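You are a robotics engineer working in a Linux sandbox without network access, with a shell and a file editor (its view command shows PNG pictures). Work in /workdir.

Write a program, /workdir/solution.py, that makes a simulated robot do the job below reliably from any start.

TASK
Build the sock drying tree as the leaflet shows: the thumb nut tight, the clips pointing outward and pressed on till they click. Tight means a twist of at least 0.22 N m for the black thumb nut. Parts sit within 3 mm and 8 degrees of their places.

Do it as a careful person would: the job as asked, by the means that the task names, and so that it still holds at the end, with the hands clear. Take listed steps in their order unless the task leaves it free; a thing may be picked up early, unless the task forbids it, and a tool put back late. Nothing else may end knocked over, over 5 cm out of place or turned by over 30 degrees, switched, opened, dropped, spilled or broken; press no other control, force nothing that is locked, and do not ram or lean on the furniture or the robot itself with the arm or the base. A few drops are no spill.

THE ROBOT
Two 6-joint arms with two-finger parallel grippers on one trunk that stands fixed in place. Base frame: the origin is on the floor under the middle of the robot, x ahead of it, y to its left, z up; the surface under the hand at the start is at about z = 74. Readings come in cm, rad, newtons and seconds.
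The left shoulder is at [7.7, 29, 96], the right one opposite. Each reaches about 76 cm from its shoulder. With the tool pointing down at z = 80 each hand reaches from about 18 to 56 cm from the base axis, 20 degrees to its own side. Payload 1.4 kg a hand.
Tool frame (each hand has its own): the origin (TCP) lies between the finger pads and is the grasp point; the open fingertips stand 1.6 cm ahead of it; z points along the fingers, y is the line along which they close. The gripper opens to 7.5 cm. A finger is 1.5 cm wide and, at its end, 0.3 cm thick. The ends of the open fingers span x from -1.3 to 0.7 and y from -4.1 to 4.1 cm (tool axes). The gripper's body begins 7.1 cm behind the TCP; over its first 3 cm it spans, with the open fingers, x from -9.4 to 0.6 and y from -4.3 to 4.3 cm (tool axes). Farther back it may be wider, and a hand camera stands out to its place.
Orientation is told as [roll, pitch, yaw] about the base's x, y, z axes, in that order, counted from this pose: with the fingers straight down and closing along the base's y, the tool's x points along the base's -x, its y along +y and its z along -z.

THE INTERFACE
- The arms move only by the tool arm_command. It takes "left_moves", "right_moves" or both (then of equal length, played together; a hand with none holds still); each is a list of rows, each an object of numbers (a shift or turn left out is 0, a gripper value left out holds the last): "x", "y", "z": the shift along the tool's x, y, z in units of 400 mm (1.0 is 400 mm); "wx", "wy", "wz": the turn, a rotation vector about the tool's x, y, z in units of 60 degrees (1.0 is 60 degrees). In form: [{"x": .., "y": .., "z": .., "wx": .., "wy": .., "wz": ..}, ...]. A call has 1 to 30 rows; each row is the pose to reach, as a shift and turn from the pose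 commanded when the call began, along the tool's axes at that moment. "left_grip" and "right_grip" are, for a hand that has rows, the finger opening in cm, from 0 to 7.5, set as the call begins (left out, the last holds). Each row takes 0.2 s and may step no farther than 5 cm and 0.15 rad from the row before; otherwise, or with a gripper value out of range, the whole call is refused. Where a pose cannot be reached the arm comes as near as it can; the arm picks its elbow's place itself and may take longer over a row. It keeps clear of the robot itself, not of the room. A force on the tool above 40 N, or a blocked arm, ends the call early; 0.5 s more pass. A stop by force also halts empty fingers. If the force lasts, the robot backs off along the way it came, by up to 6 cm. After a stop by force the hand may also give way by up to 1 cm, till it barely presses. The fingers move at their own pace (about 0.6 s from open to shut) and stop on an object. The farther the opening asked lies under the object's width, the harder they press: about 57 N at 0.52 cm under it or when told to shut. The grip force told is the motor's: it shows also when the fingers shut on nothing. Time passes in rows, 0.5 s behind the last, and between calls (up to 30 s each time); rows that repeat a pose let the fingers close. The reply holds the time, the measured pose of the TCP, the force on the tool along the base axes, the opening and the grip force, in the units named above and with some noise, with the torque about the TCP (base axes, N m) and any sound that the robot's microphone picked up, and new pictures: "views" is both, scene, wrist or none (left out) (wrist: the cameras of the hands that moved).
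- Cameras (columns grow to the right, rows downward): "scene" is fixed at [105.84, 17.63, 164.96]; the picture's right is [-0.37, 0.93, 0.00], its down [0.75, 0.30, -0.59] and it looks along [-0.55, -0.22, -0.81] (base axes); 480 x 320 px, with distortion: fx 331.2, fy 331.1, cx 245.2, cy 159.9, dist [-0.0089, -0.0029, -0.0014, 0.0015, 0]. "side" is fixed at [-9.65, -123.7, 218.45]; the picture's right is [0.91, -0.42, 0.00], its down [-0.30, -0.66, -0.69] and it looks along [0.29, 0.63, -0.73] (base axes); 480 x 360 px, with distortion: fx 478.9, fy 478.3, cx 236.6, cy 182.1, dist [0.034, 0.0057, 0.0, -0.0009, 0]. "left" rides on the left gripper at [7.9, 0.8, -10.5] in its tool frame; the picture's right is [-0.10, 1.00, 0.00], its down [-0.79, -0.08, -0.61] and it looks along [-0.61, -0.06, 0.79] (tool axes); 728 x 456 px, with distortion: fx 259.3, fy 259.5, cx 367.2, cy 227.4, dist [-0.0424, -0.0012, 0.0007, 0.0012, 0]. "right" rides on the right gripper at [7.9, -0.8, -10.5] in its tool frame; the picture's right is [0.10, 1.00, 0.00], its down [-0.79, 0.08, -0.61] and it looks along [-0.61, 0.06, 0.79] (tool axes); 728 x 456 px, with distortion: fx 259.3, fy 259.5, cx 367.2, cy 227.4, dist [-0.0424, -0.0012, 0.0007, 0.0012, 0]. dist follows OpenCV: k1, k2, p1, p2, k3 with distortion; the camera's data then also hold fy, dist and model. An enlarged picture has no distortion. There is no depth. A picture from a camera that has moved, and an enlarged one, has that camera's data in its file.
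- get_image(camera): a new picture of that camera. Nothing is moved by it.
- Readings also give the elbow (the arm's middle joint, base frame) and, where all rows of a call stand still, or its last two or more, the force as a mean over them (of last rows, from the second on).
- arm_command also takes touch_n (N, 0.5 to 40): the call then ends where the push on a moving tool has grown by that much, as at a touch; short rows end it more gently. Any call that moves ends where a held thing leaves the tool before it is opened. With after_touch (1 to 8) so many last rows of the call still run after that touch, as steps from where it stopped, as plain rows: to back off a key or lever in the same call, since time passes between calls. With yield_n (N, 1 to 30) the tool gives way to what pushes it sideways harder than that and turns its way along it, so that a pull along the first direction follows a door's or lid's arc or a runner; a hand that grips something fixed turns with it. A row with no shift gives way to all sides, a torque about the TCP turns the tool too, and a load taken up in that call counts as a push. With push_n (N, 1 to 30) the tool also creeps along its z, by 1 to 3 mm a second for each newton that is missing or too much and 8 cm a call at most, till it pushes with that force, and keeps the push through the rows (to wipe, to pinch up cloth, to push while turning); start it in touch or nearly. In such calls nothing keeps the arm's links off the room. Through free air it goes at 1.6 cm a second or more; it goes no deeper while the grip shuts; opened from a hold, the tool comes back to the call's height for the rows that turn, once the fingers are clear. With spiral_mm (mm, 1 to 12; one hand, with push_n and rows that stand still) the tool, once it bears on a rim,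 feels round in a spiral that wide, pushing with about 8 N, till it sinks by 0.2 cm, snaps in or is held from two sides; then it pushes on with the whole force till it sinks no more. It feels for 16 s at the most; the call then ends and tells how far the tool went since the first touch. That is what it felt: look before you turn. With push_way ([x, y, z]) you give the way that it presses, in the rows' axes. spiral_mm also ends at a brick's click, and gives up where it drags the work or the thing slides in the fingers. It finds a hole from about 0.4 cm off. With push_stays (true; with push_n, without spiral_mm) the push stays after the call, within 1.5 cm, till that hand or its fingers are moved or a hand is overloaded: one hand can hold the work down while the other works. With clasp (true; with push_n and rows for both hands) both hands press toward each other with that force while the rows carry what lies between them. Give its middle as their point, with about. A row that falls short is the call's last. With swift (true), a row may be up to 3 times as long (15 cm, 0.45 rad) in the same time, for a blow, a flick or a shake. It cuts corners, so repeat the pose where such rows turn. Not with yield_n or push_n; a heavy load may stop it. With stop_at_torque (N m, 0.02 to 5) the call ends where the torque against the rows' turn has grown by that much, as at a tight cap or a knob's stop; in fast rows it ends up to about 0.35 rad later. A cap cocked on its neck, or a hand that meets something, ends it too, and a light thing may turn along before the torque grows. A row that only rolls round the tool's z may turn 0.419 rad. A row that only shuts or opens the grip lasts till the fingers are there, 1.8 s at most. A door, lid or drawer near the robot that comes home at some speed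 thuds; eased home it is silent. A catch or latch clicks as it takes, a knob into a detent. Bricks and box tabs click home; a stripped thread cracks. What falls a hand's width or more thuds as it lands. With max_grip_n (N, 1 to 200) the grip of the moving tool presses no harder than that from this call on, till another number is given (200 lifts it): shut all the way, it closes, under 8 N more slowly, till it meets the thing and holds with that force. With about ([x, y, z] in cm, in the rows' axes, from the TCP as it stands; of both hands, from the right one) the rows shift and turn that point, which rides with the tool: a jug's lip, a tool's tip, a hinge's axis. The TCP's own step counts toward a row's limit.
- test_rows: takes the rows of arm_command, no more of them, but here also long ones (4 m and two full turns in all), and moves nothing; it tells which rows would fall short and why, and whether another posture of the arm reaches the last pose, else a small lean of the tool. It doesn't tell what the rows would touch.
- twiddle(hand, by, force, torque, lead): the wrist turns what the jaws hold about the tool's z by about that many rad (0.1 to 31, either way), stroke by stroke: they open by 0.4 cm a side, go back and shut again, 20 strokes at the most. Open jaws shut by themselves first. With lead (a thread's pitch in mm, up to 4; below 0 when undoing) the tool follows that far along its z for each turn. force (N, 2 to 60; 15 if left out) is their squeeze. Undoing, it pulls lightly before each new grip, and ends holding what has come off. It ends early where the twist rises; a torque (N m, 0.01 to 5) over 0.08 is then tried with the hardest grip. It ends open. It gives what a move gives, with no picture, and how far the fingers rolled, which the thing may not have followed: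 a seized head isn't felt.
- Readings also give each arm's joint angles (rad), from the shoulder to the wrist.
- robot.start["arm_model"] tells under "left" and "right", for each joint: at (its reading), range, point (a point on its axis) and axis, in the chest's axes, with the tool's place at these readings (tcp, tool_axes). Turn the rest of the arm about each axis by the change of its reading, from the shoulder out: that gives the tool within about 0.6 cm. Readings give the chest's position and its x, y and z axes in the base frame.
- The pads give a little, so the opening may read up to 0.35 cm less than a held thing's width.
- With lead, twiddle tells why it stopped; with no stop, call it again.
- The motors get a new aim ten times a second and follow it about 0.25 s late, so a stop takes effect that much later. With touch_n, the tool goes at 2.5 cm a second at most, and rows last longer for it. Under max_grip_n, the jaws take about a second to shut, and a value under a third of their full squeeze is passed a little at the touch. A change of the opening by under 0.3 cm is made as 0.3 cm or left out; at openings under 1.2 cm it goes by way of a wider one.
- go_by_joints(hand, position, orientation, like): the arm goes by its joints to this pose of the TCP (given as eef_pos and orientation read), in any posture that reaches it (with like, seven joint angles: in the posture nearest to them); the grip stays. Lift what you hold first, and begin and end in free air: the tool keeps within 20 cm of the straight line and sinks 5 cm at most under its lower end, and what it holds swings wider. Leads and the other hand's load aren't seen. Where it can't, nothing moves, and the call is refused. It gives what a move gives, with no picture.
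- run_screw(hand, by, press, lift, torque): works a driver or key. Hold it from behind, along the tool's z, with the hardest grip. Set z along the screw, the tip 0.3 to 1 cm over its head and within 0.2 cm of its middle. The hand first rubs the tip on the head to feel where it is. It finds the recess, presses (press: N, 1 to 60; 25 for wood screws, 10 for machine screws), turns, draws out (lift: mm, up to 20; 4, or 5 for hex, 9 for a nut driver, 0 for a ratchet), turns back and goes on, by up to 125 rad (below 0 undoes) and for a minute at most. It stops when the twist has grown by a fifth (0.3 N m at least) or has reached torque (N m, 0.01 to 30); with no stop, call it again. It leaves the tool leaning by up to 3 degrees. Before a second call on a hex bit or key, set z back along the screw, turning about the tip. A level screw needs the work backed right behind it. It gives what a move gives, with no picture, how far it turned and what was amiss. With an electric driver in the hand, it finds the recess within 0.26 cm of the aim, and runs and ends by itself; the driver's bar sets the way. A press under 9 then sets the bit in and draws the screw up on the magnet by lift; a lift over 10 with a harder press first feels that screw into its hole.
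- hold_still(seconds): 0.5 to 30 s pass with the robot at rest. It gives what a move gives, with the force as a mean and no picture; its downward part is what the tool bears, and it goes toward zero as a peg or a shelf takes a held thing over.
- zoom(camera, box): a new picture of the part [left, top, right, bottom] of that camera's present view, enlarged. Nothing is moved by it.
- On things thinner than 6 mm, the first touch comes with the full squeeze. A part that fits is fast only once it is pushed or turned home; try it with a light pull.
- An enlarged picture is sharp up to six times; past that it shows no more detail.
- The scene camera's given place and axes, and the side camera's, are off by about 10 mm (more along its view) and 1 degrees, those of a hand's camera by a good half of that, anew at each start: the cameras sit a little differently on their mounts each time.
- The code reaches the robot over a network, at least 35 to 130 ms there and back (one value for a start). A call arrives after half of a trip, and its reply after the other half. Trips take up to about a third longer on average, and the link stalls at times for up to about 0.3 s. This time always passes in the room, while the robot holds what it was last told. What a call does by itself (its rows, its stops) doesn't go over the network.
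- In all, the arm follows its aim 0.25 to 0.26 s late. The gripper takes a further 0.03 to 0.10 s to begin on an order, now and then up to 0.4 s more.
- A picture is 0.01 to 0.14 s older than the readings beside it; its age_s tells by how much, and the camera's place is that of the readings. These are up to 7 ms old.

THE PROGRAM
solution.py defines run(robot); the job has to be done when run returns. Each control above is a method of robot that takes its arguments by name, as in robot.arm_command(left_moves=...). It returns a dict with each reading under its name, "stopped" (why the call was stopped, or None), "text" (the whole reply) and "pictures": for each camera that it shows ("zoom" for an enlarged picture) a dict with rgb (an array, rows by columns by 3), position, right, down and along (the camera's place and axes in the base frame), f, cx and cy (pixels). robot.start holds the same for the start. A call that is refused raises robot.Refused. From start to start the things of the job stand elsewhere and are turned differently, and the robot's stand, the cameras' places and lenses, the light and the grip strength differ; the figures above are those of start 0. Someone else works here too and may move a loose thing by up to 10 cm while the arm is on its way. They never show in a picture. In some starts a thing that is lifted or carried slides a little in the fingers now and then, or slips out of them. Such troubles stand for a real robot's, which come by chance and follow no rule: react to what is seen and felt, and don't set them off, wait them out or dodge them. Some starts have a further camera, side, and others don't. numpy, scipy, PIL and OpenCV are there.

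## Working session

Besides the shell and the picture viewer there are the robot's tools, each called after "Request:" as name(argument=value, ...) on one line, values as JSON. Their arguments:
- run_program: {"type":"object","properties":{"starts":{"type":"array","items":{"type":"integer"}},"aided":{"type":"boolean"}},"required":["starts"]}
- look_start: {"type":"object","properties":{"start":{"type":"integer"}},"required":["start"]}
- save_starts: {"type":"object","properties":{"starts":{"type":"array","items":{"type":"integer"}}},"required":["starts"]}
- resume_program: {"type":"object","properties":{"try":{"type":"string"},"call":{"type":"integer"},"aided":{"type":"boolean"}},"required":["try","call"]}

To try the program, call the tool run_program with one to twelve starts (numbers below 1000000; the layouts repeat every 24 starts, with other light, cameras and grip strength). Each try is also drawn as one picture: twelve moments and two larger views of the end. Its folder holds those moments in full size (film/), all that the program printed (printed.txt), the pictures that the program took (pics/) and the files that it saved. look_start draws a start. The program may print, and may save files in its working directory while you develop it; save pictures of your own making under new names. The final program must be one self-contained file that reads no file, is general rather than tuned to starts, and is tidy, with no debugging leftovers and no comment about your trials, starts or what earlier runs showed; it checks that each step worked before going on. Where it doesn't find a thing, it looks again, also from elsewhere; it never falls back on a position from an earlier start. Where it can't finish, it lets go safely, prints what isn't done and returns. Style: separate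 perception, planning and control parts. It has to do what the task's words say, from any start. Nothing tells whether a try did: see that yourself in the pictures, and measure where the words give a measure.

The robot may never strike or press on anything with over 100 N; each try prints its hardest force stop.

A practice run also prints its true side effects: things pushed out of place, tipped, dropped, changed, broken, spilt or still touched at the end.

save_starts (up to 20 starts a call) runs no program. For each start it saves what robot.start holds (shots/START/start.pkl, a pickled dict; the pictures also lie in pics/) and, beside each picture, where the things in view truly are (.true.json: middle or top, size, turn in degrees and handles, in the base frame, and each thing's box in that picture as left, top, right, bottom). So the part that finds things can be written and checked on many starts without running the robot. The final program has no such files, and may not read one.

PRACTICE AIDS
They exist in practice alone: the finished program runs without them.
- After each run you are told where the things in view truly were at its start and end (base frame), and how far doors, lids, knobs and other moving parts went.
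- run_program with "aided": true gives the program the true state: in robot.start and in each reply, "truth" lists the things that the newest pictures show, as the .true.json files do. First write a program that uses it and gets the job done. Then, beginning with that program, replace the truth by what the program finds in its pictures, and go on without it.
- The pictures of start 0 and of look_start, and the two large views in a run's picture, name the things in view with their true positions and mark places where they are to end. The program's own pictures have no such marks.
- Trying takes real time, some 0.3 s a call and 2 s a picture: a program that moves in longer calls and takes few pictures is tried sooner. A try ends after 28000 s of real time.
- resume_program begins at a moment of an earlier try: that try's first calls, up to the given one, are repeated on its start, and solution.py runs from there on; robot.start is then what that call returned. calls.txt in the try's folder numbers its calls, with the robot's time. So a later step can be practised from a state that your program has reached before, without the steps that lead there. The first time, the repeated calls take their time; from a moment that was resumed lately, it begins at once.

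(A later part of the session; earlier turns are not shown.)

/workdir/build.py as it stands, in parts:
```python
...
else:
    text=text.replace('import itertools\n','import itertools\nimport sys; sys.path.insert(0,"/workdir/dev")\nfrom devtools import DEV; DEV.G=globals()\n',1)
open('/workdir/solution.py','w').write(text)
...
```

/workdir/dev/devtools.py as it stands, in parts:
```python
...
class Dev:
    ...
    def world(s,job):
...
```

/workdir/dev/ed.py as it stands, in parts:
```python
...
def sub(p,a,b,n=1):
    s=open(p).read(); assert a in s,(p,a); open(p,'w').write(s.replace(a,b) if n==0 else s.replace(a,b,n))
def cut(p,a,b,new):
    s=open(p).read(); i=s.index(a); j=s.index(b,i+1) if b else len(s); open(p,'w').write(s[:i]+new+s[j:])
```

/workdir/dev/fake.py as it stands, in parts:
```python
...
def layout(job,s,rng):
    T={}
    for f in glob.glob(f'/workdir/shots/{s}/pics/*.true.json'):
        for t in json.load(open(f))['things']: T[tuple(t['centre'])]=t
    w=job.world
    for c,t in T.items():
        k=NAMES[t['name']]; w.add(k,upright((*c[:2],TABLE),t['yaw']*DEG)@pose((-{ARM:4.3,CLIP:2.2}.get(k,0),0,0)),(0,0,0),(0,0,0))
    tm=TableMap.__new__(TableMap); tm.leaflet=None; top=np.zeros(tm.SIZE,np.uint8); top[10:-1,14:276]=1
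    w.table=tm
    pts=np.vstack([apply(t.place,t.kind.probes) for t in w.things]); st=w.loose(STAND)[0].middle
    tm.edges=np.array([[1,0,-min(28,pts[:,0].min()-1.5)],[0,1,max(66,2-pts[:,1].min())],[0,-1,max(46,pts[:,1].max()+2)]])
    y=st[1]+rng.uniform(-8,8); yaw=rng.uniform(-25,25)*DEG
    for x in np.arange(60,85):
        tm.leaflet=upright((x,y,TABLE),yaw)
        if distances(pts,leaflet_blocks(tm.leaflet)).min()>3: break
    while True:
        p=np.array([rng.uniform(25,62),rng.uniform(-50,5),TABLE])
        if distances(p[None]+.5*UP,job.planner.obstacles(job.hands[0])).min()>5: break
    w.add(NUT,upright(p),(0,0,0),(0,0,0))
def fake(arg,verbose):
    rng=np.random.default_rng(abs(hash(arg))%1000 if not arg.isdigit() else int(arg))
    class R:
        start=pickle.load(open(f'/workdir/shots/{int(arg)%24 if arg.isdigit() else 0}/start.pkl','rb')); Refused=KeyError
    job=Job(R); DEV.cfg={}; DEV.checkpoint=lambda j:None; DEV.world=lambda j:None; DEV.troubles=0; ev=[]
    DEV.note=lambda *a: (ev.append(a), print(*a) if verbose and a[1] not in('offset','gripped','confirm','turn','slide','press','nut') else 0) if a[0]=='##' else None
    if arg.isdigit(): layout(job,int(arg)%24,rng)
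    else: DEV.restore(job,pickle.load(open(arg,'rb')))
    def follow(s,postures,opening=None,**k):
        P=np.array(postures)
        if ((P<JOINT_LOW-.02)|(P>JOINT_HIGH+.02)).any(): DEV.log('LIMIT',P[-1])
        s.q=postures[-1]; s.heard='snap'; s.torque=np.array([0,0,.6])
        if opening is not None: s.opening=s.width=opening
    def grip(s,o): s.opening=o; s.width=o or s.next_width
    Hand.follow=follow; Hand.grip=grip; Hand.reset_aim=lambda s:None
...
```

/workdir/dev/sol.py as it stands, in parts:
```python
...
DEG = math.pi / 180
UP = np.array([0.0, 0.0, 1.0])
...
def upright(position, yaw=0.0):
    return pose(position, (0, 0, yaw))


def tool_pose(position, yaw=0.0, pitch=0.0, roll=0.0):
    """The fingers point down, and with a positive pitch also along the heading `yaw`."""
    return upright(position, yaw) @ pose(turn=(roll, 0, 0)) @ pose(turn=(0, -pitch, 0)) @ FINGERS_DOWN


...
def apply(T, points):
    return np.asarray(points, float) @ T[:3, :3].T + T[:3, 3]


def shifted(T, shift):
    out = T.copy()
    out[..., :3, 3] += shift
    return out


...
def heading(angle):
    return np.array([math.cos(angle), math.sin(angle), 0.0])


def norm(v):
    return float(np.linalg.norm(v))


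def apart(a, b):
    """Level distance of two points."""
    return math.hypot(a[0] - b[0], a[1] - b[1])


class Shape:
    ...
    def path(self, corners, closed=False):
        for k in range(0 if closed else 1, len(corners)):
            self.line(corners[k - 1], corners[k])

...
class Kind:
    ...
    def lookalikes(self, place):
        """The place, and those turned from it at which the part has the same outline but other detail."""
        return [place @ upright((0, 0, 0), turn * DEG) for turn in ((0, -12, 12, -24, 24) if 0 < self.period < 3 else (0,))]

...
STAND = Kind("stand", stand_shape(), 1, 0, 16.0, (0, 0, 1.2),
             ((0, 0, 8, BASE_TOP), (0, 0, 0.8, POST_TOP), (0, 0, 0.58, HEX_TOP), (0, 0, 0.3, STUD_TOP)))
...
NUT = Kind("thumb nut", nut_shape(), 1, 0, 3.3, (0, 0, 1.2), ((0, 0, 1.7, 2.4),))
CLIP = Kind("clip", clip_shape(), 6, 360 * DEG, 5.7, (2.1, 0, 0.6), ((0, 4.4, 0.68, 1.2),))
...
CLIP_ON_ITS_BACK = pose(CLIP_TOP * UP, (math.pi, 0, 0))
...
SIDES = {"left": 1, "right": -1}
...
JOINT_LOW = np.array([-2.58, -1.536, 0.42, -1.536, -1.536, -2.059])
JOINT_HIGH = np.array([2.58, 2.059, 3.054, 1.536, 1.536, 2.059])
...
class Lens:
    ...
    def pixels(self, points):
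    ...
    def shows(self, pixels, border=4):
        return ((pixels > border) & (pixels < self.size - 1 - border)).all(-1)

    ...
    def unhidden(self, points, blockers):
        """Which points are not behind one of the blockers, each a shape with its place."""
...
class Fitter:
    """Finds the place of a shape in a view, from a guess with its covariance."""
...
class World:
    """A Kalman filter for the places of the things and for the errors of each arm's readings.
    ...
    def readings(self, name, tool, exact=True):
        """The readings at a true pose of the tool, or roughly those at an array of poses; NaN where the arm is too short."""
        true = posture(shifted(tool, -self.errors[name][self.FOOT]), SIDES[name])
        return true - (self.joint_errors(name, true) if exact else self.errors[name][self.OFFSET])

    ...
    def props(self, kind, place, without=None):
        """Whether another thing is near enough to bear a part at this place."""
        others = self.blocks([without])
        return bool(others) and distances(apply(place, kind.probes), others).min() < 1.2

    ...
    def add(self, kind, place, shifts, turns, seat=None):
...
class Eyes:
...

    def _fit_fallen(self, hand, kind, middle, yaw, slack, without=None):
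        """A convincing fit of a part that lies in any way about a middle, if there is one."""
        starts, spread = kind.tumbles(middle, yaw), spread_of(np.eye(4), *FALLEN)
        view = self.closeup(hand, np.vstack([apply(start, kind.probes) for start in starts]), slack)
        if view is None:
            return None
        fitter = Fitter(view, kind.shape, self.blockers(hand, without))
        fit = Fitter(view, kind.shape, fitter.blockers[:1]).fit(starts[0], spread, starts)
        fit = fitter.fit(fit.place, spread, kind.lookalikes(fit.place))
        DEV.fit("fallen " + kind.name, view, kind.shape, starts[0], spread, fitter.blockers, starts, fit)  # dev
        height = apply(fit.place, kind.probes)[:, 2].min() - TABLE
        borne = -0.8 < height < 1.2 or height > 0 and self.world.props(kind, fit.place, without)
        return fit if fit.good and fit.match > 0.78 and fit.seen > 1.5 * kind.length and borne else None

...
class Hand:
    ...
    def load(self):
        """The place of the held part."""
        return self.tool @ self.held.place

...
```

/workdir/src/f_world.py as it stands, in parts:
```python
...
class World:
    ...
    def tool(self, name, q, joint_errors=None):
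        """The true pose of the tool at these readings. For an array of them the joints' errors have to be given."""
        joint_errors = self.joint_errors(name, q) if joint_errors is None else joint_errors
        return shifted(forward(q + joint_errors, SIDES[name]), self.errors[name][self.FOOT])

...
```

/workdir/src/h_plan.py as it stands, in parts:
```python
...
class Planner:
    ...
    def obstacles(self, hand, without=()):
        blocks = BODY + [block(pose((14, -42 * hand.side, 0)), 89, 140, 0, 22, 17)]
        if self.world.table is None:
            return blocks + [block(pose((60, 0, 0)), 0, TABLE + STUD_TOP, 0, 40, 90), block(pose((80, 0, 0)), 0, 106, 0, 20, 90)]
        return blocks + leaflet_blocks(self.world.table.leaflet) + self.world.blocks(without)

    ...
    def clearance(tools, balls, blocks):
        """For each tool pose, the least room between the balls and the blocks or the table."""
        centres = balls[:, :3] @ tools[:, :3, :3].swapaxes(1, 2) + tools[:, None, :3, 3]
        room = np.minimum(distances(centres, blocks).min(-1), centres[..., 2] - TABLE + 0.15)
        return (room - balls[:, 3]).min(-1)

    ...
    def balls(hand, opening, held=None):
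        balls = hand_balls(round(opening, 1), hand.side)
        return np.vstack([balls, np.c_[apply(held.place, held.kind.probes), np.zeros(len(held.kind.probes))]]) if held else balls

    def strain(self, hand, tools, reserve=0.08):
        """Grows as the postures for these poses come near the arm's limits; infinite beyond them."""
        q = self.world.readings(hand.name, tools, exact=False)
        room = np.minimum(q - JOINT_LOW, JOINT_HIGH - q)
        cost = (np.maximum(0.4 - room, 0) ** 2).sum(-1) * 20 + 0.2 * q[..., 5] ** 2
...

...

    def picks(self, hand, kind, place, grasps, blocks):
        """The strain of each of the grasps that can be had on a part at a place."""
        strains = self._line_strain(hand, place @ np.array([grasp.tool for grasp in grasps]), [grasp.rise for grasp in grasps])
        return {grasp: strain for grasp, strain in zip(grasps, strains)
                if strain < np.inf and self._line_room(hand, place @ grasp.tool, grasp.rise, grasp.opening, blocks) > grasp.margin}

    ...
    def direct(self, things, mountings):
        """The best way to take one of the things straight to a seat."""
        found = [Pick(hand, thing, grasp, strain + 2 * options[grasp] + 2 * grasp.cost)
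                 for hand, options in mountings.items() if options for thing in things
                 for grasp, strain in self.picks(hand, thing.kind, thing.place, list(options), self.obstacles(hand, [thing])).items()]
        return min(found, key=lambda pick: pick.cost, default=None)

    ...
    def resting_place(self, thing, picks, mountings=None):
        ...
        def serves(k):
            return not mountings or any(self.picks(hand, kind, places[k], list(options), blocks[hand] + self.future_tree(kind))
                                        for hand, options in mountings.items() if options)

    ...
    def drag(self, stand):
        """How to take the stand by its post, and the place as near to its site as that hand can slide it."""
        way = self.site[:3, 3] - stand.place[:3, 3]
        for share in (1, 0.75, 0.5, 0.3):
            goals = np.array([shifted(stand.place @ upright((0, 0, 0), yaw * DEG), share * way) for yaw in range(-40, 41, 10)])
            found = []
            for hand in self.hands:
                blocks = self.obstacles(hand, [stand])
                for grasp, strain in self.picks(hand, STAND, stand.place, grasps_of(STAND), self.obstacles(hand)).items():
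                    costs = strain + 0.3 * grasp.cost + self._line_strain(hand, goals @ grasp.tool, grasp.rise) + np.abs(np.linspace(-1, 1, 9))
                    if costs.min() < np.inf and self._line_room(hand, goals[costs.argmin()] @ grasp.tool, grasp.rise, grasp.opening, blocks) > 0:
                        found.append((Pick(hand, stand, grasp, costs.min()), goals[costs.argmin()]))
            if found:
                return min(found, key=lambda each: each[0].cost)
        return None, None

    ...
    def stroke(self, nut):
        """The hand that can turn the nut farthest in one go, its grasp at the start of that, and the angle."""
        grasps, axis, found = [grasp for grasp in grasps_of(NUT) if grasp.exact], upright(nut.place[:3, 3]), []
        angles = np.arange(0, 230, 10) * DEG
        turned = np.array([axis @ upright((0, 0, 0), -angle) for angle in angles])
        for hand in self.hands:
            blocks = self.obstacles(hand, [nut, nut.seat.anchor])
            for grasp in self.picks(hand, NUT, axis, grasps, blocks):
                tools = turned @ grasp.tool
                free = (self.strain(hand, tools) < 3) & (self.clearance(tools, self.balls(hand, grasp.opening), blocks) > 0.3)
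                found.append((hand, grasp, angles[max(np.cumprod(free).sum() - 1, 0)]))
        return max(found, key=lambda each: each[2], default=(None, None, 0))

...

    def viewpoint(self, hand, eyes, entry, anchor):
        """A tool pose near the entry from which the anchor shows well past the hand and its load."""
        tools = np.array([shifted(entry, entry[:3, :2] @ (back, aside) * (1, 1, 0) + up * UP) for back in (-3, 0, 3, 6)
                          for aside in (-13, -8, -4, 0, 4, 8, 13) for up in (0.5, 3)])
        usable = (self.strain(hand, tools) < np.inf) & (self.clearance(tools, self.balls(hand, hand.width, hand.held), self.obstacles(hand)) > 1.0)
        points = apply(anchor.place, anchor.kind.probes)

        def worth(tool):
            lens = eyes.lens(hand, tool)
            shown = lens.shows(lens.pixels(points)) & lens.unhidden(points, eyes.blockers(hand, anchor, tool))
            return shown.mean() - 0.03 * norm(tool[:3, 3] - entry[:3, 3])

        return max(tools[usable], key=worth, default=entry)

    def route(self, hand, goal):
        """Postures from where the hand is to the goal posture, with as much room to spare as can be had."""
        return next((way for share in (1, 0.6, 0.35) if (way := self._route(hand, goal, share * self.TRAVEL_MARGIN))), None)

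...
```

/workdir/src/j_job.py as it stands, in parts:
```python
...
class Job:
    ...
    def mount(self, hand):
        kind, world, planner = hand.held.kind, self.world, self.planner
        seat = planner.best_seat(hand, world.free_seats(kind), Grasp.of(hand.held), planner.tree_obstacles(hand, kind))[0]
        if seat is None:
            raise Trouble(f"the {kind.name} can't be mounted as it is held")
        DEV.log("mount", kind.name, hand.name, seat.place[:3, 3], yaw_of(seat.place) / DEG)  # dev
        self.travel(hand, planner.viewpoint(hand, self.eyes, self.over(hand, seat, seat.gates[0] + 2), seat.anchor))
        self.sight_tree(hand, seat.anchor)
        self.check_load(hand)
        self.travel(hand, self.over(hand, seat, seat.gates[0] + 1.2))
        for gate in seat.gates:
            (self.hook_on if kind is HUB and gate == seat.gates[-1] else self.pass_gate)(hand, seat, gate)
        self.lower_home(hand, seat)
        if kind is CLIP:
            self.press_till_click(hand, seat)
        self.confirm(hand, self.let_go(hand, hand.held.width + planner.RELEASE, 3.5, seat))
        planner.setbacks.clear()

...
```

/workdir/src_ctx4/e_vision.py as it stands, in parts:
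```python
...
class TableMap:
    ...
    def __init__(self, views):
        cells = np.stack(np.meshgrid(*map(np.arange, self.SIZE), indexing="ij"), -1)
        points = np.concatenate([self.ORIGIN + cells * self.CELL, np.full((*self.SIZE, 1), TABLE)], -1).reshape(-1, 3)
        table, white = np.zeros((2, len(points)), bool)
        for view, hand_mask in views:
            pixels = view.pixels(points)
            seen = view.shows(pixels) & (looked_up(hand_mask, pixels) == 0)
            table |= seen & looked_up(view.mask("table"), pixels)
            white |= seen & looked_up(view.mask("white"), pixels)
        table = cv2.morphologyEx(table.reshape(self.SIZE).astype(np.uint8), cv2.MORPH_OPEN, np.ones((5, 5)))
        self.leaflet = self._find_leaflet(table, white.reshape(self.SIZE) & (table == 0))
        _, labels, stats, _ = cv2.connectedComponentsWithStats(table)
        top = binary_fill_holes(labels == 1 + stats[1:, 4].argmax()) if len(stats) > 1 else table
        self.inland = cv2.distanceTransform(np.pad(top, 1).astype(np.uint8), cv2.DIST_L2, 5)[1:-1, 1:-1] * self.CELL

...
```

View /workdir/v.png

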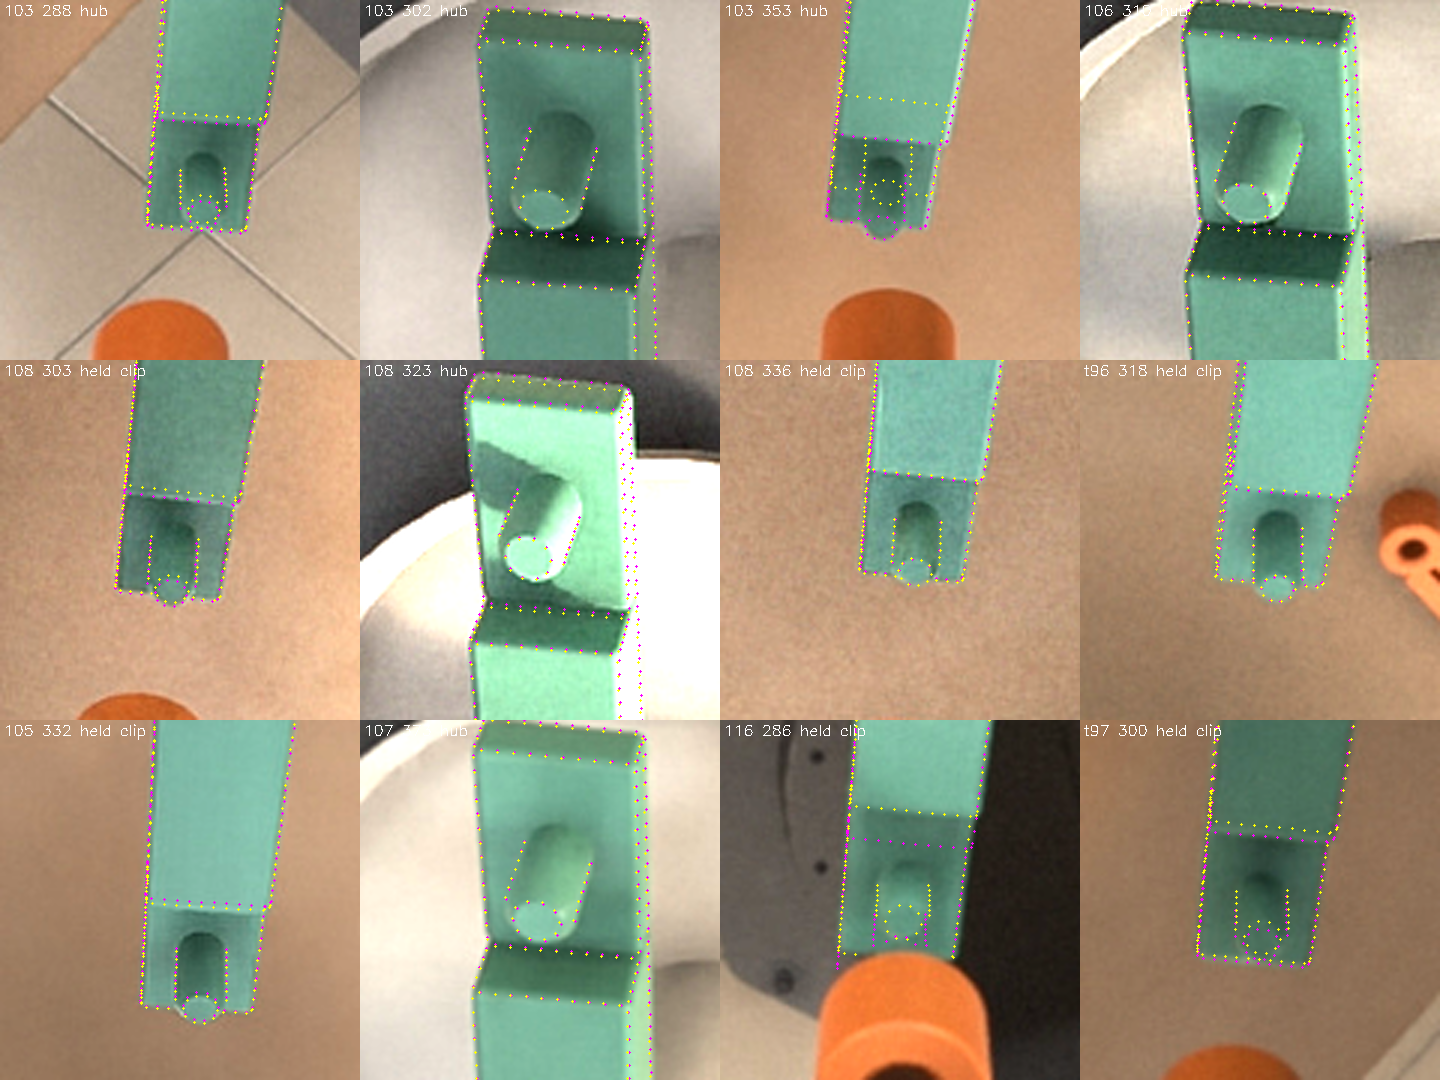

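```bash
cd /workdir && cat > /tmp/e4.py <<'EOF'
import sys; sys.path.insert(0,'/workdir/dev')
from ed import sub,cut
cut('src/h_plan.py','    def viewpoint(','    def route(','''    def viewpoint(self, hand, eyes, entry, seat):
        """A tool pose near the entry from which the seat and what it is on show well past the hand and its load."""
        tools = np.array([shifted(entry, entry[:3, :2] @ (back, aside) * (1, 1, 0) + up * UP) for back in (-3, 0, 3, 6)
                          for aside in (-13, -8, -4, 0, 4, 8, 13) for up in (0.5, 3)])
        room = self.clearance(tools, self.balls(hand, hand.width, hand.held), self.obstacles(hand))
        body = apply(seat.anchor.place, seat.anchor.kind.probes)
        surround = apply(seat.place, [2 * heading(angle * DEG) for angle in range(0, 360, 45)])

        def worth(tool):
            lens, blockers = eyes.lens(hand, tool), eyes.blockers(hand, seat.anchor, tool)
            shown = [(lens.shows(lens.pixels(points)) & lens.unhidden(points, blockers)).mean() for points in (body, surround)]
            return shown[0] + 0.4 * shown[1] - 0.03 * norm(tool[:3, 3] - entry[:3, 3])

        return max(tools[(self.strain(hand, tools) < np.inf) & (room > 1.0)], key=worth, default=entry)

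''')
sub('src/j_job.py',"seat.gates[0] + 2), seat.anchor))","seat.gates[0] + 2), seat))")
EOF
python3 /tmp/e4.py && ./build.py; grep -n "gone\|surplus\|TROUBLE" runs/032_start98/dbg/log.txt | cut -c1-150;  grep -B3 -A12 "TROUBLE no clip" runs/032_start98/dbg/log.txt | cut -c1-150; grep -B12 "TROUBLE" runs/032_start105/dbg/log.txt | grep -B10 -A3 "fallen clip" | cut -c1-165 | head -40
```

```text
202: 170 ## gone clip [24.03 23.99 74.6 ]
1372: 967 ## TROUBLE no clip is to be seen ['build', 'advance', 'loose']
 967 fit 364 clip OK seen 26.2 out 0.97 det 0.97 col 0.95 at [45.37 -0.82 87.27] yaw 11.6 tilt 1.3 d [ 0.63  0.35 -0.71] [-0.51  1.04  0.04]
 967 ## confirm clip seen [ 0.38  0.18 -0.2 ] [-0.23  0.81 -0.  ]
 967 ## checkpoint 967 sim 1736 real 3984
 967 ## TROUBLE no clip is to be seen ['build', 'advance', 'loose']
 967 ## checkpoint 967 sim 1736 real 3984
 968 move r [46.24 -0.68 92.44] miss [ 1.7 -1.6 11.8 -5.9 -2.3  1.3] F [2.6 2.2 0.2] T [0.01 0.01 0.02] w 2.08
 969 move r [ 26.15 -19.52  97.03] miss [  0.7   4.9 -17.4  14.   -3.2   1.9] F [2.1 0.2 0.4] T [-0.02  0.    0.03] w 7.5
 970 glance 365 []
 971 fit 366 fallen clip OK seen 23.8 out 0.99 det 0.96 col 0.99 at [23.62 26.45 75.17] yaw 139.6 tilt 179.5 d [-5.25 50.17  8.98] [166.22  27.43  -0.
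 971 ## checkpoint 971 sim 1740 real 3990
 972 move r [ 24.26 -42.84 100.25] miss [ -2.   15.2 -22.4   9.2   0.7  -3.1] F [-0.9  0.3 -0.4] T [-0.03 -0.01  0.  ] w 7.5
 973 move l [24.04 24.44 82.63] miss [ 0.5  1.3 -5.1  6.5  3.6 -2.2] F [0.3 0.4 0.3] T [-0.01 -0.03 -0.05] w 7.49
 974 fit 367 clip OK seen 22.4 out 0.99 det 0.95 col 0.99 at [23.55 25.97 75.07] yaw -1.5 tilt 179.7 d [-0.73 -4.8  -1.05] [-0.65 -0.04 -0.14]
 974 ## wire is under
 975 move l [24.07 24.29 86.51] miss [-0.9  0.2  0.7 -5.9  0.1 -5.4] F [ 2.   0.  -0.5] T [0.03 0.02 0.05] w 7.49
 976 fit 368 clip OK seen 28.6 out 0.97 det 0.98 col 0.97 at [23.51 25.9  73.91] yaw -80.2 tilt 0.4 d [-0.29 -1.1  -0.11] [-0.11  0.04  0.02]
 985 move r [24.45 -7.65 92.68] miss [-0.7  5.2 -1.9  0.1  0.9 -1.1] F [ 1.2 -0.2 -0.9] T [0.02 0.03 0.01] w 2.02
 986 fit 362 arm OK seen 25.7 out 0.90 det 0.89 col 0.78 at [33.61 -4.49 86.92] yaw -161.2 tilt 0.0 d [ 0.34 -1.09  0.74] [-0.18  0.1   0.48]
 987 fit 363 clip OK seen 32.1 out 0.99 det 1.00 col 0.98 at [25.52 -7.16 87.24] yaw -161.3 tilt 0.5 d [-0.02  0.36 -0.7 ] [-0.2   0.41 -0.28]
 987 ## confirm clip seen [ 0.03 -0.34 -0.48] [ 0.04 -0.49 -0.28]
 987 ## checkpoint 987 sim 1839 real 3929
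 987 ## grasp clip right [ 52.58 -25.18  74.6 ] cost 2.002 pitch 5.0 skew 0.0
 988 move r [ 53.4  -25.8   80.06] miss [  0.2 -16.3   4.7 -10.    4.7  -1. ] F [-2.1  0.5  0.3] T [0.02 0.03 0.01] w 3.02
 989 glance 364 ['clip']
 990 fit 365 clip OK seen 33.0 out 0.74 det 0.72 col 0.93 at [ 54.5  -26.36  74.12] yaw 133.6 tilt 0.9 d [4.78 3.47 1.2 ] [ 0.3  -0.83  0.31]
 990 fit 366 clip moved OK seen 32.8 out 0.87 det 0.87 col 0.98 at [ 54.63 -26.48  73.83] yaw 133.5 tilt 0.2 d [ 6.05  2.32 -1.69] [-0.02  0.23  0.17]
 991 fit 367 fallen clip OK seen 26.3 out 0.97 det 0.98 col 0.98 at [ 54.81 -26.53  74.9 ] yaw 94.5 tilt 179.7 d [ 1.98 -1.8  13.28] [ 122.84 -129.77  -18.96]
 991 ## TROUBLE the clip is not as it was seen ['build', 'advance', 'take', 'approach']
--
1091 fit 403 arm OK seen 23.3 out 0.99 det 0.99 col 0.97 at [34.04 -2.4  86.97] yaw 140.2 tilt 0.6 d [0.85 0.52 0.53] [ 0.25 -0.15  0.29]
1092 fit 404 clip OK seen 26.5 out 0.99 det 0.99 col 0.97 at [27.44  3.01 87.47] yaw 139.9 tilt 0.9 d [-0.16  0.02  0.25] [ 0.28 -0.7  -0.27]
1092 ## confirm clip seen [0.15 0.09 0.19] [-0.62  0.34 -0.27]
1092 ## checkpoint 1092 sim 2032 real 4335
1092 ## grasp clip right [ 18.67 -44.43  74.59] cost 8.67 pitch 45.0 skew 0.0
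1094 move r [ 19.24 -46.29  79.47] miss [ 1.9 -7.6  2.3 -1.3 -1.6 -4.9] F [-0.2  0.   0. ] T [0.02 0.01 0.03] w 3.02
1095 glance 405 []
1096 fit 406 clip OK seen 24.2 out 0.90 det 0.88 col 0.99 at [ 17.79 -42.46  73.92] yaw -71.6 tilt 0.2 d [-2.22 -0.26 -0.77] [0.01 0.16 0.11]
1097 fit 407 fallen clip OK seen 18.8 out 0.99 det 0.99 col 0.98 at [ 17.93 -42.44  75.01] yaw 120.2 tilt 176.9 d [-0.47  1.75 14.41] [  55.94 -170.18   14.01]
1098 move r [ 19.29 -46.32  77.09] miss [  2.9 -15.4  -0.7   8.    1.6   2.3] F [-0.1  2.4  2.8] T [-0.11 -0.07  0.05] w 3.02
1099 ease r [ 19.32 -46.47  77.18] miss [ -0.3 -24.1 -15.4  47.    1.7   2.8] F [ 1.1 -2.4  8. ] T [-0.9  -0.14  0.06] w 3.02
1099 settle [ -1.56   2.32 -13.59] [-0.47 -0.36  0.17]
1099 ## TROUBLE the right hand has met something ['build', 'advance', 'take', 'close_on', 'settle']
1099 ## checkpoint 1099 sim 2052 real 4351
1100 move r [ 19.22 -46.27  78.07] miss [ 1.4  5.1  3.8 -2.1 -1.   1.2] F [ 0.6 -0.3 -0.4] T [-0.02 -0.01  0.  ] w 3.02
1100 ## checkpoint 1100 sim 2054 real 4352
1100 ## grasp clip right [ 18.58 -44.44  74.59] cost 10.169 pitch 45.0 skew 0.0
1101 move r [ 19.06 -46.14  79.22] miss [-0.1  3.8  2.  -2.8 -0.9 -2.8] F [ 0.9 -0.3 -1.5] T [-0.03 -0.01  0.  ] w 3.02
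1102 glance 408 []
1103 fit 409 clip OK seen 27.3 out 0.88 det 0.88 col 0.98 at [ 17.83 -42.44  73.94] yaw -71.7 tilt 0.1 d [-0.91  0.08 -0.55] [-0.01  0.06  0.14]
1104 fit 410 fallen clip OK seen 18.8 out 0.98 det 0.98 col 0.98 at [ 17.92 -42.47  75.09] yaw 114.9 tilt 177.4 d [-0.42  1.42 15.18] [  55.97 -170.29   14.71]
1104 ## TROUBLE the clip is not as it was seen ['build', 'advance', 'take', 'approach']
1104 ## checkpoint 1104 sim 2055 real 4357
1105 move r [ 19.05 -46.12  79.24] miss [-1.7  0.2  1.4 -2.   2.6 -0.6] F [ 0.3  0.4 -0.2] T [ 0.01  0.03 -0.01] w 3.02
```

```bash
cd /workdir && sed -n 260,385p src/e_vision.py
```

```text
            fit.seen = len(on_edge) * self.shape.spacing
            fit.outline, fit.detail = on_edge[edges.outline].mean(), on_edge.mean()
            fit.colour = looked_up(self.mask, edges.pixels - 5 * edges.normals)[edges.outline].mean()
        return fit


@dataclass
class Patch:
    """A patch of a part's colour, measured as if it lay at a given level."""
    kind: Kind
    pixel: np.ndarray
    length: float           # as shares of the part's length
    width: float
    yaw: float
    whole: bool
    on_table: bool

    def has_size(self, least):
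        return least < self.length < 1.35 + 2.5 / self.kind.length and (self.kind.slender or self.width > 0.9 * least)


def patches(view, kind, ignored, level=TABLE):
    table, found = view.mask("table"), []
    barred = cv2.dilate(ignored, np.ones((11, 11))) > 0
    barred[:2] = barred[-2:] = barred[:, :2] = barred[:, -2:] = True
    mask = cv2.morphologyEx((view.mask(kind.shape.colour) & (ignored == 0)).astype(np.uint8), cv2.MORPH_CLOSE, np.ones((3, 3)))
    if kind in (STAND, DRIP, NUT):
        mask = cv2.morphologyEx(mask, cv2.MORPH_OPEN, np.ones((5, 5)))
    count, labels, stats, _ = cv2.connectedComponentsWithStats(mask)
    for label in np.nonzero(stats[1:, 4] >= 20)[0] + 1:
        patch = labels == label
        around = (cv2.dilate(patch.astype(np.uint8), np.ones((11, 11))) > 0) & ~cv2.dilate(mask, np.ones((5, 5))).astype(bool)
        on_table = (table | barred)[around].sum() > 0.5 * around.sum() and table[around].sum() > 0.25 * around.sum()
        spots = view.on_level(np.argwhere(patch)[:, ::-1].astype(float), level + kind.middle[2])
        centre, (a, b), angle = cv2.minAreaRect(spots[:, :2].astype(np.float32))
        found.append(Patch(kind, view.pixels((*centre, level + kind.middle[2])), max(a, b) / kind.length, min(a, b) / kind.length,
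                           (angle + 90 * (b > a)) * DEG * kind.slender, not barred[patch].any(), on_table))
    return found


def hex_scores(view, stand, yaws, blockers):
    """How well the corners of the stand's hexagon, at each of the yaws, lie on edges of the picture."""
    axis = apply(stand, np.linspace(POST_TOP + 0.5, HEX_TOP - 0.4, 30)[:, None] * UP)
    axis = axis[view.shows(view.pixels(axis)) & view.unhidden(axis, blockers)]
    if len(axis) < 12:
        return np.zeros(len(yaws))
    towards = math.atan2(*(view.eye - axis[0])[1::-1])
    away, aside = apart(view.eye, axis[0]), np.arange(-0.9, 0.9, 0.005)
    grid = view.pixels(axis[:, None] + aside[:, None] * heading(towards + math.pi / 2)).astype(np.float32)
    profile = cv2.remap(view.rgb, grid, None, cv2.INTER_LINEAR, borderMode=cv2.BORDER_REPLICATE)
    strength = np.linalg.norm(np.median(gaussian_filter1d(profile, 3, axis=1, order=1), axis=0), axis=1) ** 0.5
    strength = strength / strength.mean() - 1
    shifts, scores, radius = np.arange(-0.1, 0.1, 0.005), [], 1 / math.sqrt(3)
    for yaw in yaws:
        corners = wrap(yaw + np.arange(30, 360, 60) * DEG - towards)
        corners = corners[np.abs(corners) < 120 * DEG - math.asin(0.5 / away)]
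        across = radius * np.sin(corners) * away / (away - radius * np.cos(corners))
        scores.append(np.interp(shifts[:, None] + across, aside, strength).sum(1).max())
    return np.array(scores)


def wire_is_under(view, place, blockers):
    """Whether a clip lies the other way up than its place says. Only its spring, over the top and the upper sides, tells."""
    spots = [((WIRE_AT, y, CLIP_TOP), UP) for y in (-0.45, -0.3, 0.3, 0.45)]
    spots += [((WIRE_AT, 0.67 * sign, z), (0, sign, 0)) for sign in (1, -1) for z in (0.98, 1.05)]
    votes = []
    for (spot, normal), (frame, under) in itertools.product(spots, ((place, False), (place @ CLIP_ON_ITS_BACK, True))):
        points = apply(frame, spot + np.linspace(-0.35, 0.35, 29)[:, None] * (1, 0, 0))
        pixels, sight = view.pixels(points), view.eye - points[0]
        plain = (frame[:3, :3] @ normal) @ sight > 0.45 * norm(sight) and norm(pixels[0] - pixels[-1]) > 20
        if plain and view.shows(pixels).all() and view.unhidden(points, blockers).all():
            saturation = looked_up(view.hsv[..., 1], pixels)
            votes.append((saturation.min() < 0.75 * np.median(saturation)) == under)
    return len(votes) >= 4 and np.mean(votes) > 0.8


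class TableMap:
    """Where the table's top ends, and where the leaflet stands on it, from views of it."""

    CELL, ORIGIN, SIZE = 0.5, np.array([10.0, -80.0]), (180, 320)

    def __init__(self, views):
        cells = np.stack(np.meshgrid(*map(np.arange, self.SIZE), indexing="ij"), -1)
        points = np.concatenate([self.ORIGIN + cells * self.CELL, np.full((*self.SIZE, 1), TABLE)], -1).reshape(-1, 3)
        layers = []
        for view, hand_mask in views:
            pixels = view.pixels(points)
            unseen = ~view.shows(pixels) | (looked_up(hand_mask, pixels) > 0)
            layers.append(np.ma.array(looked_up(view.hsv[..., 1:], pixels), mask=np.c_[unseen, unseen]))
        saturation, brightness = np.ma.median(np.ma.array(layers), 0).filled(0).T.reshape(2, *self.SIZE)
        _, self.edges = max((self._find_edges(saturation, yaw * DEG) for yaw in range(-12, 13)), key=lambda each: each[0])
        _, self.leaflet = max((self._find_leaflet(brightness - saturation, yaw * DEG) for yaw in range(-40, 41)), key=lambda each: each[0])

    def _turned(self, image, yaw, ahead, aside):
        """The map on a grid with this heading."""
        points = ahead[:, None, None] * heading(yaw)[:2] + aside[:, None] * heading(yaw + math.pi / 2)[:2]
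        return looked_up(image.T, (points.reshape(-1, 2) - self.ORIGIN) / self.CELL).reshape(points.shape[:2])

    def _find_edges(self, saturation, yaw):
        """How well the wood's colour falls off along lines of this heading; and the near, right and left edge."""
        ahead, aside, axes = np.arange(10, 62, self.CELL), np.arange(-74, 74, self.CELL), upright((0, 0, 0), yaw)[:2, :2].T
        image = self._turned(saturation, yaw, ahead, aside)
        rise = np.median(gaussian_filter1d(image, 2, axis=0, order=1)[:, np.abs(aside + 10) < 45], 1)[ahead < 36]
        rise_left = np.median(gaussian_filter1d(image, 2, axis=1, order=1)[ahead > 32], 0)
        near = ahead[np.nonzero(rise >= 0.7 * rise.max())[0].max(initial=0)]
        right = aside[(aside < -40) & (rise_left > 0.006)].max(initial=aside[0])
        left = aside[(aside > 30) & (rise_left < -0.006)].min(initial=aside[-1])
        return rise.max(), np.array([(*axes[0], -near), (*axes[1], -right), (*-axes[1], left)])

    def _find_leaflet(self, whiteness, yaw):
        """The best step from wood to paper with this heading and the leaflet's width: its strength and its middle."""
        ahead, aside = np.arange(35, 90, self.CELL), np.arange(-80, 80, self.CELL)
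        rise = gaussian_filter1d(self._turned(whiteness, yaw, ahead, aside), 2, axis=0, order=1)
        rise = uniform_filter1d(rise, round(LEAFLET_WIDTH / self.CELL), axis=1)
        row, column = np.unravel_index(rise.argmax(), rise.shape)
        return rise.max(), upright(TABLE * UP, yaw) @ pose((ahead[row], aside[column], 0))

    def from_edge(self, points):
        """How far these points lie within the table's top."""
        return (points[..., :2] @ self.edges[:, :2].T + self.edges[:, 2]).min(-1)
```

```bash
cd /workdir && cat > /tmp/e5.py <<'EOF'
import sys; sys.path.insert(0,'/workdir/dev')
from ed import sub,cut
f='src/g_eyes.py'
sub(f,"def _fit_fallen(self, hand, kind, middle, yaw, slack, without=None):","def _fit_fallen(self, hand, kind, middle, yaw, slack, known=None):")
sub(f,'''        fitter = Fitter(view, kind.shape, self.blockers(hand, without))
        fit = Fitter(view, kind.shape, fitter.blockers[:1]).fit(starts[0], spread, starts)
        fit = fitter.fit(fit.place, spread, kind.lookalikes(fit.place))
''','''        fitter = Fitter(view, kind.shape, self.blockers(hand, known))
        place = Fitter(view, kind.shape, fitter.blockers[:1]).fit(starts[0], spread, starts).place
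        if kind is CLIP and known and place[:3, 2] @ known.place[:3, 2] < -0.7:     # its outline doesn't tell which way up it is
            place = place @ CLIP_ON_ITS_BACK
        fit = fitter.fit(place, spread, kind.lookalikes(place))
''')
sub(f,"self.world.props(kind, fit.place, without)","self.world.props(kind, fit.place, known)")
sub('src/e_vision.py',"count, labels, stats, _ =","_, labels, stats, _ =")
f='src/h_plan.py'
sub(f,"def picks(self, hand, kind, place,","def picks(self, hand, place,")
sub(f,"self.picks(hand, thing.kind, ","self.picks(hand, ",0)
sub(f,"self.picks(hand, kind, ","self.picks(hand, ",0)
sub(f,"self.picks(hand, STAND, ","self.picks(hand, ",0)
sub(f,"self.picks(hand, NUT, ","self.picks(hand, ",0)
sub('dev/fake.py',"    w.add(NUT,upright(p),(0,0,0),(0,0,0))\n","""    real=pickle.load(open('/workdir/dev/real.pkl','rb'))[s]
    if REAL: p=real['nut']; tm.leaflet=real['leaflet']; tm.edges=real['edges']
    w.add(NUT,upright(p),(0,0,0),(0,0,0))
    G={(k%24,n):x for (k,n),x in pickle.load(open('/workdir/dev/gauge2.pkl','rb')).items()}; e=s if REAL else rng.integers(24)
    for n in SIDES: x=G[e,n]; w.errors[n]=np.r_[x[:6]*DEG,World.SAG_MEAN*(1+x[6:12]),np.zeros(6),x[12:15]]
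""")
sub('dev/fake.py',"    if arg.isdigit(): layout(","    global REAL; REAL=arg.isdigit() and int(arg)<24\n    if arg.isdigit(): layout(")
EOF
python3 /tmp/e5.py && ./build.py; grep -n "picks(" src/*.py | cut -c1-120; cat > dev/mkreal.py <<'EOF'
import sys,pickle,glob,json; sys.path.insert(0,'/workdir/dev')
from sol import *
R={}
for run in sorted(glob.glob('/workdir/runs/028*')+glob.glob('/workdir/runs/032*')):
    lay=int(run.split('start')[1])%24; truth=[t for f in glob.glob(f'/workdir/shots/{lay}/pics/*.true.json') for t in json.load(open(f))['things']]
    ck=next(c for f in sorted(glob.glob(run+'/dbg/ck*.pkl')) if (c:=pickle.load(open(f,'rb')))['table']); A=[];B=[]
    for t in ck['things']:
        m=apply(t['place'],({'arm':4.3,'clip':2.2}.get(t['kind'],0),0,0))
        if t['kind']=='thumb nut': nut=m; continue
        u=min((u['centre'] for u in truth if t['kind'] in u['name']),key=lambda c:apart(m,c))
        if apart(u,m)<4.2: A.append(m[:2]); B.append(u[:2])
    M=cv2.estimateAffinePartial2D(np.array(A),np.array(B),method=cv2.LMEDS)[0]; T=upright((*M[:,2],0),math.atan2(M[1,0],M[0,0])); T[:2,3]+=np.mean(B,0)-apply(T,(*np.mean(A,0),0))[:2]
    E=np.array(ck['table'].get('edges',np.array([[1,0,-24.],[0,1,68],[0,-1,48]])),float); n=E[:,:2]@T[:2,:2].T
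    R[lay]=dict(nut=np.array([*apply(T,nut)[:2],74]),leaflet=T@ck['table']['leaflet'],edges=np.c_[n,E[:,2]-n@T[:2,3]])
    print(lay,R[lay]['nut'][:2].round(1),end=' ')
pickle.dump(R,open('/workdir/dev/real.pkl','wb'))
EOF
python3 dev/mkreal.py; echo; seq 0 23 | xargs -P2 -n12 python3 dev/fake.py | cut -c1-220
```

```text
src/h_plan.py:163:    def picks(self, hand, place, grasps, blocks):
src/h_plan.py:196:                 for grasp, strain in self.picks(hand, thing.place, list(options), self.obstacles(hand
src/h_plan.py:225:            picks = self.picks(hand, thing.place, grasps_of(thing.kind), self.obstacles(hand, gone) + 
src/h_plan.py:246:            strains = self.picks(hand, thing.place, grasps_of(thing.kind), self.obstacles(hand, [thing
src/h_plan.py:263:            return not mountings or any(self.picks(hand, places[k], list(options), blocks[hand] + self
src/h_plan.py:289:                for grasp, strain in self.picks(hand, stand.place, grasps_of(STAND), self.obstacles(ha
src/h_plan.py:325:            for grasp in self.picks(hand, axis, grasps, blocks):
13 [ 72.9 -28.3] 14 [ 47.8 -24.1] 15 [ 43.1 -35.7] 16 [ 43.2 -34.5] 17 [ 22.9 -12.2] 18 [ 47.4 -24.9] 19 [ 37.6 -56.7] 21 [ 48.5 -12.5] 22 [ 64.5 -24.4] 23 [ 40.2 -39. ] 4 [ 33.7 -16.6] 8 [ 22.7 -23.3] 5 [ 75.7 -39.8] 6 [34.4 -2.7] 7 [ 34.7 -39.3] 9 [ 32.  -25.1] 10 [ 49.2 -48.8] 11 [ 29.8 -34.3] 12 [ 33.3 -53.5] 20 [ 58.3 -53.6] 0 [ 52.3 -31.5] 1 [ 40.3 -39. ] 2 [ 47.1 -32. ] 3 [ 30.9 -36.4] 
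0 mounted 17 picks 23 staged ['arm', 'arm', 'clip', 'arm', 'arm', 'clip'] maxcost 7.2 cpu 16 []
12 mounted 17 picks 23 staged ['arm', 'arm', 'clip', 'clip', 'arm', 'arm'] maxcost 5.1 cpu 23 []
1 mounted 17 picks 20 staged ['clip', 'arm', 'arm'] maxcost 14.4 cpu 13 []
13 mounted 17 picks 24 staged ['clip', 'clip', 'arm', 'drip', 'arm', 'thum', 'clip'] maxcost 8.9 cpu 19 []
2 mounted 17 picks 22 staged ['arm', 'arm', 'clip', 'clip', 'clip'] maxcost 3.0 cpu 18 []
14 mounted 17 picks 24 staged ['clip', 'clip', 'arm', 'arm', 'drip', 'arm', 'clip'] maxcost 8.2 cpu 20 []
3 mounted 17 picks 22 staged ['clip', 'clip', 'arm', 'clip', 'arm'] maxcost 10.0 cpu 20 []
15 mounted 17 picks 23 staged ['arm', 'clip', 'clip', 'arm', 'clip', 'clip'] maxcost 12.6 cpu 18 []
4 mounted 17 picks 24 staged ['clip', 'clip', 'arm', 'clip', 'arm', 'arm', 'clip'] maxcost 5.8 cpu 21 []
16 mounted 17 picks 22 staged ['clip', 'arm', 'clip', 'clam', 'clip'] maxcost 10.5 cpu 17 []
5 mounted 17 picks 24 staged ['hub', 'arm', 'arm', 'arm', 'thum', 'clip', 'clip'] maxcost 10.8 cpu 15 []
17 mounted 17 picks 24 staged ['arm', 'arm', 'clip', 'arm', 'thum', 'clip', 'clip'] maxcost 4.1 cpu 22 []
6 mounted 17 picks 24 staged ['clip', 'thum', 'clip', 'clip', 'clip', 'arm', 'thum'] maxcost 7.7 cpu 23 []
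7 mounted 17 picks 24 staged ['arm', 'clip', 'clip', 'clip', 'arm', 'arm', 'clip'] maxcost 8.8 cpu 19 []
8 mounted 17 picks 22 staged ['arm', 'arm', 'clip', 'thum', 'clip'] maxcost 6.6 cpu 18 []
9 mounted 17 picks 22 staged ['arm', 'arm', 'arm', 'arm', 'clip'] maxcost 6.2 cpu 19 []
10 mounted 17 picks 23 staged ['clam', 'arm', 'arm', 'arm', 'arm', 'clip'] maxcost 9.2 cpu 21 []
11 mounted 17 picks 22 staged ['arm', 'clip', 'clip', 'arm', 'clip'] maxcost 8.7 cpu 19 []Traceback (most recent call last):
  File "/workdir/dev/fake.py", line 66, in <module>
    if a!='-v': fake(a,'-v' in sys.argv)
                ~~~~^^^^^^^^^^^^^^^^^^^^
  File "/workdir/dev/fake.py", line 61, in fake
    with contextlib.redirect_stdout(sys.stdout if verbose else out): job.build()
                                                                     ~~~~~~~~~^^
  File "/workdir/dev/sol.py", line 2520, in build
    step()
    ~~~~^^
  File "/workdir/dev/fake.py", line 53, in tighten
    t0()
    ~~^^
  File "/workdir/dev/sol.py", line 2435, in tighten
    DEV.log("stroke", hand.name, sweep)  # dev
                      ^^^^^^^^^
AttributeError: 'NoneType' object has no attribute 'name'
```

```bash
cd /workdir && cat > /tmp/t6.py <<'EOF'
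import sys,pickle; sys.path.insert(0,'/workdir/dev')
from sol import *
np.set_printoptions(precision=2,suppress=True,linewidth=200)
G={(k%24,n):x for (k,n),x in pickle.load(open('/workdir/dev/gauge2.pkl','rb')).items()}; R=pickle.load(open('/workdir/dev/real.pkl','rb'))
w=World({})
for s in range(24):
    x=G[s,'right']; w.errors['right']=np.r_[x[:6]*DEG,World.SAG_MEAN*(1+x[6:12]),np.zeros(6),x[12:15]]
    E=R[s]['edges']; site=np.array([35.6,-3]); sx=35.6+max(0,7.5-(E[:,:2]@site+E[:,2]).min())
    q=w.readings('right',tool_pose((sx,-3,91+2.17+3.5),.7),False); print(s,'site x %.1f'%sx,'room',np.minimum(q-JOINT_LOW,JOINT_HIGH-q)[2:4],'d4 %.1f'%x[3])
EOF
python3 /tmp/t6.py
```

```text
0 site x 35.6 room [ 0.43 -0.03] d4 -1.7
1 site x 35.6 room [0.5  0.04] d4 0.2
2 site x 35.6 room [0.53 0.06] d4 0.6
3 site x 35.6 room [0.53 0.05] d4 -2.0
4 site x 35.6 room [0.53 0.09] d4 3.8
5 site x 36.1 room [0.43 0.01] d4 0.7
6 site x 35.6 room [0.49 0.01] d4 -1.9
7 site x 35.6 room [0.53 0.07] d4 1.7
8 site x 35.6 room [ 0.42 -0.03] d4 -1.6
9 site x 35.6 room [0.62 0.16] d4 5.3
10 site x 35.6 room [ 0.43 -0.02] d4 -1.2
11 site x 35.6 room [0.48 0.01] d4 -1.7
12 site x 35.6 room [ 0.41 -0.04] d4 -1.5
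13 site x 36.0 room [ 0.38 -0.05] d4 -2.0
14 site x 35.9 room [0.48 0.02] d4 -0.5
15 site x 35.8 room [0.53 0.06] d4 -0.7
16 site x 35.7 room [0.52 0.07] d4 2.4
17 site x 35.6 room [ 0.48 -0.  ] d4 -1.8
18 site x 35.6 room [ 0.25 -0.19] d4 -5.3
19 site x 35.6 room [0.56 0.11] d4 3.0
20 site x 35.8 room [0.47 0.02] d4 0.2
21 site x 35.6 room [ 0.43 -0.02] d4 -1.2
22 site x 35.6 room [0.53 0.07] d4 0.5
23 site x 35.6 room [0.54 0.08] d4 1.1
```

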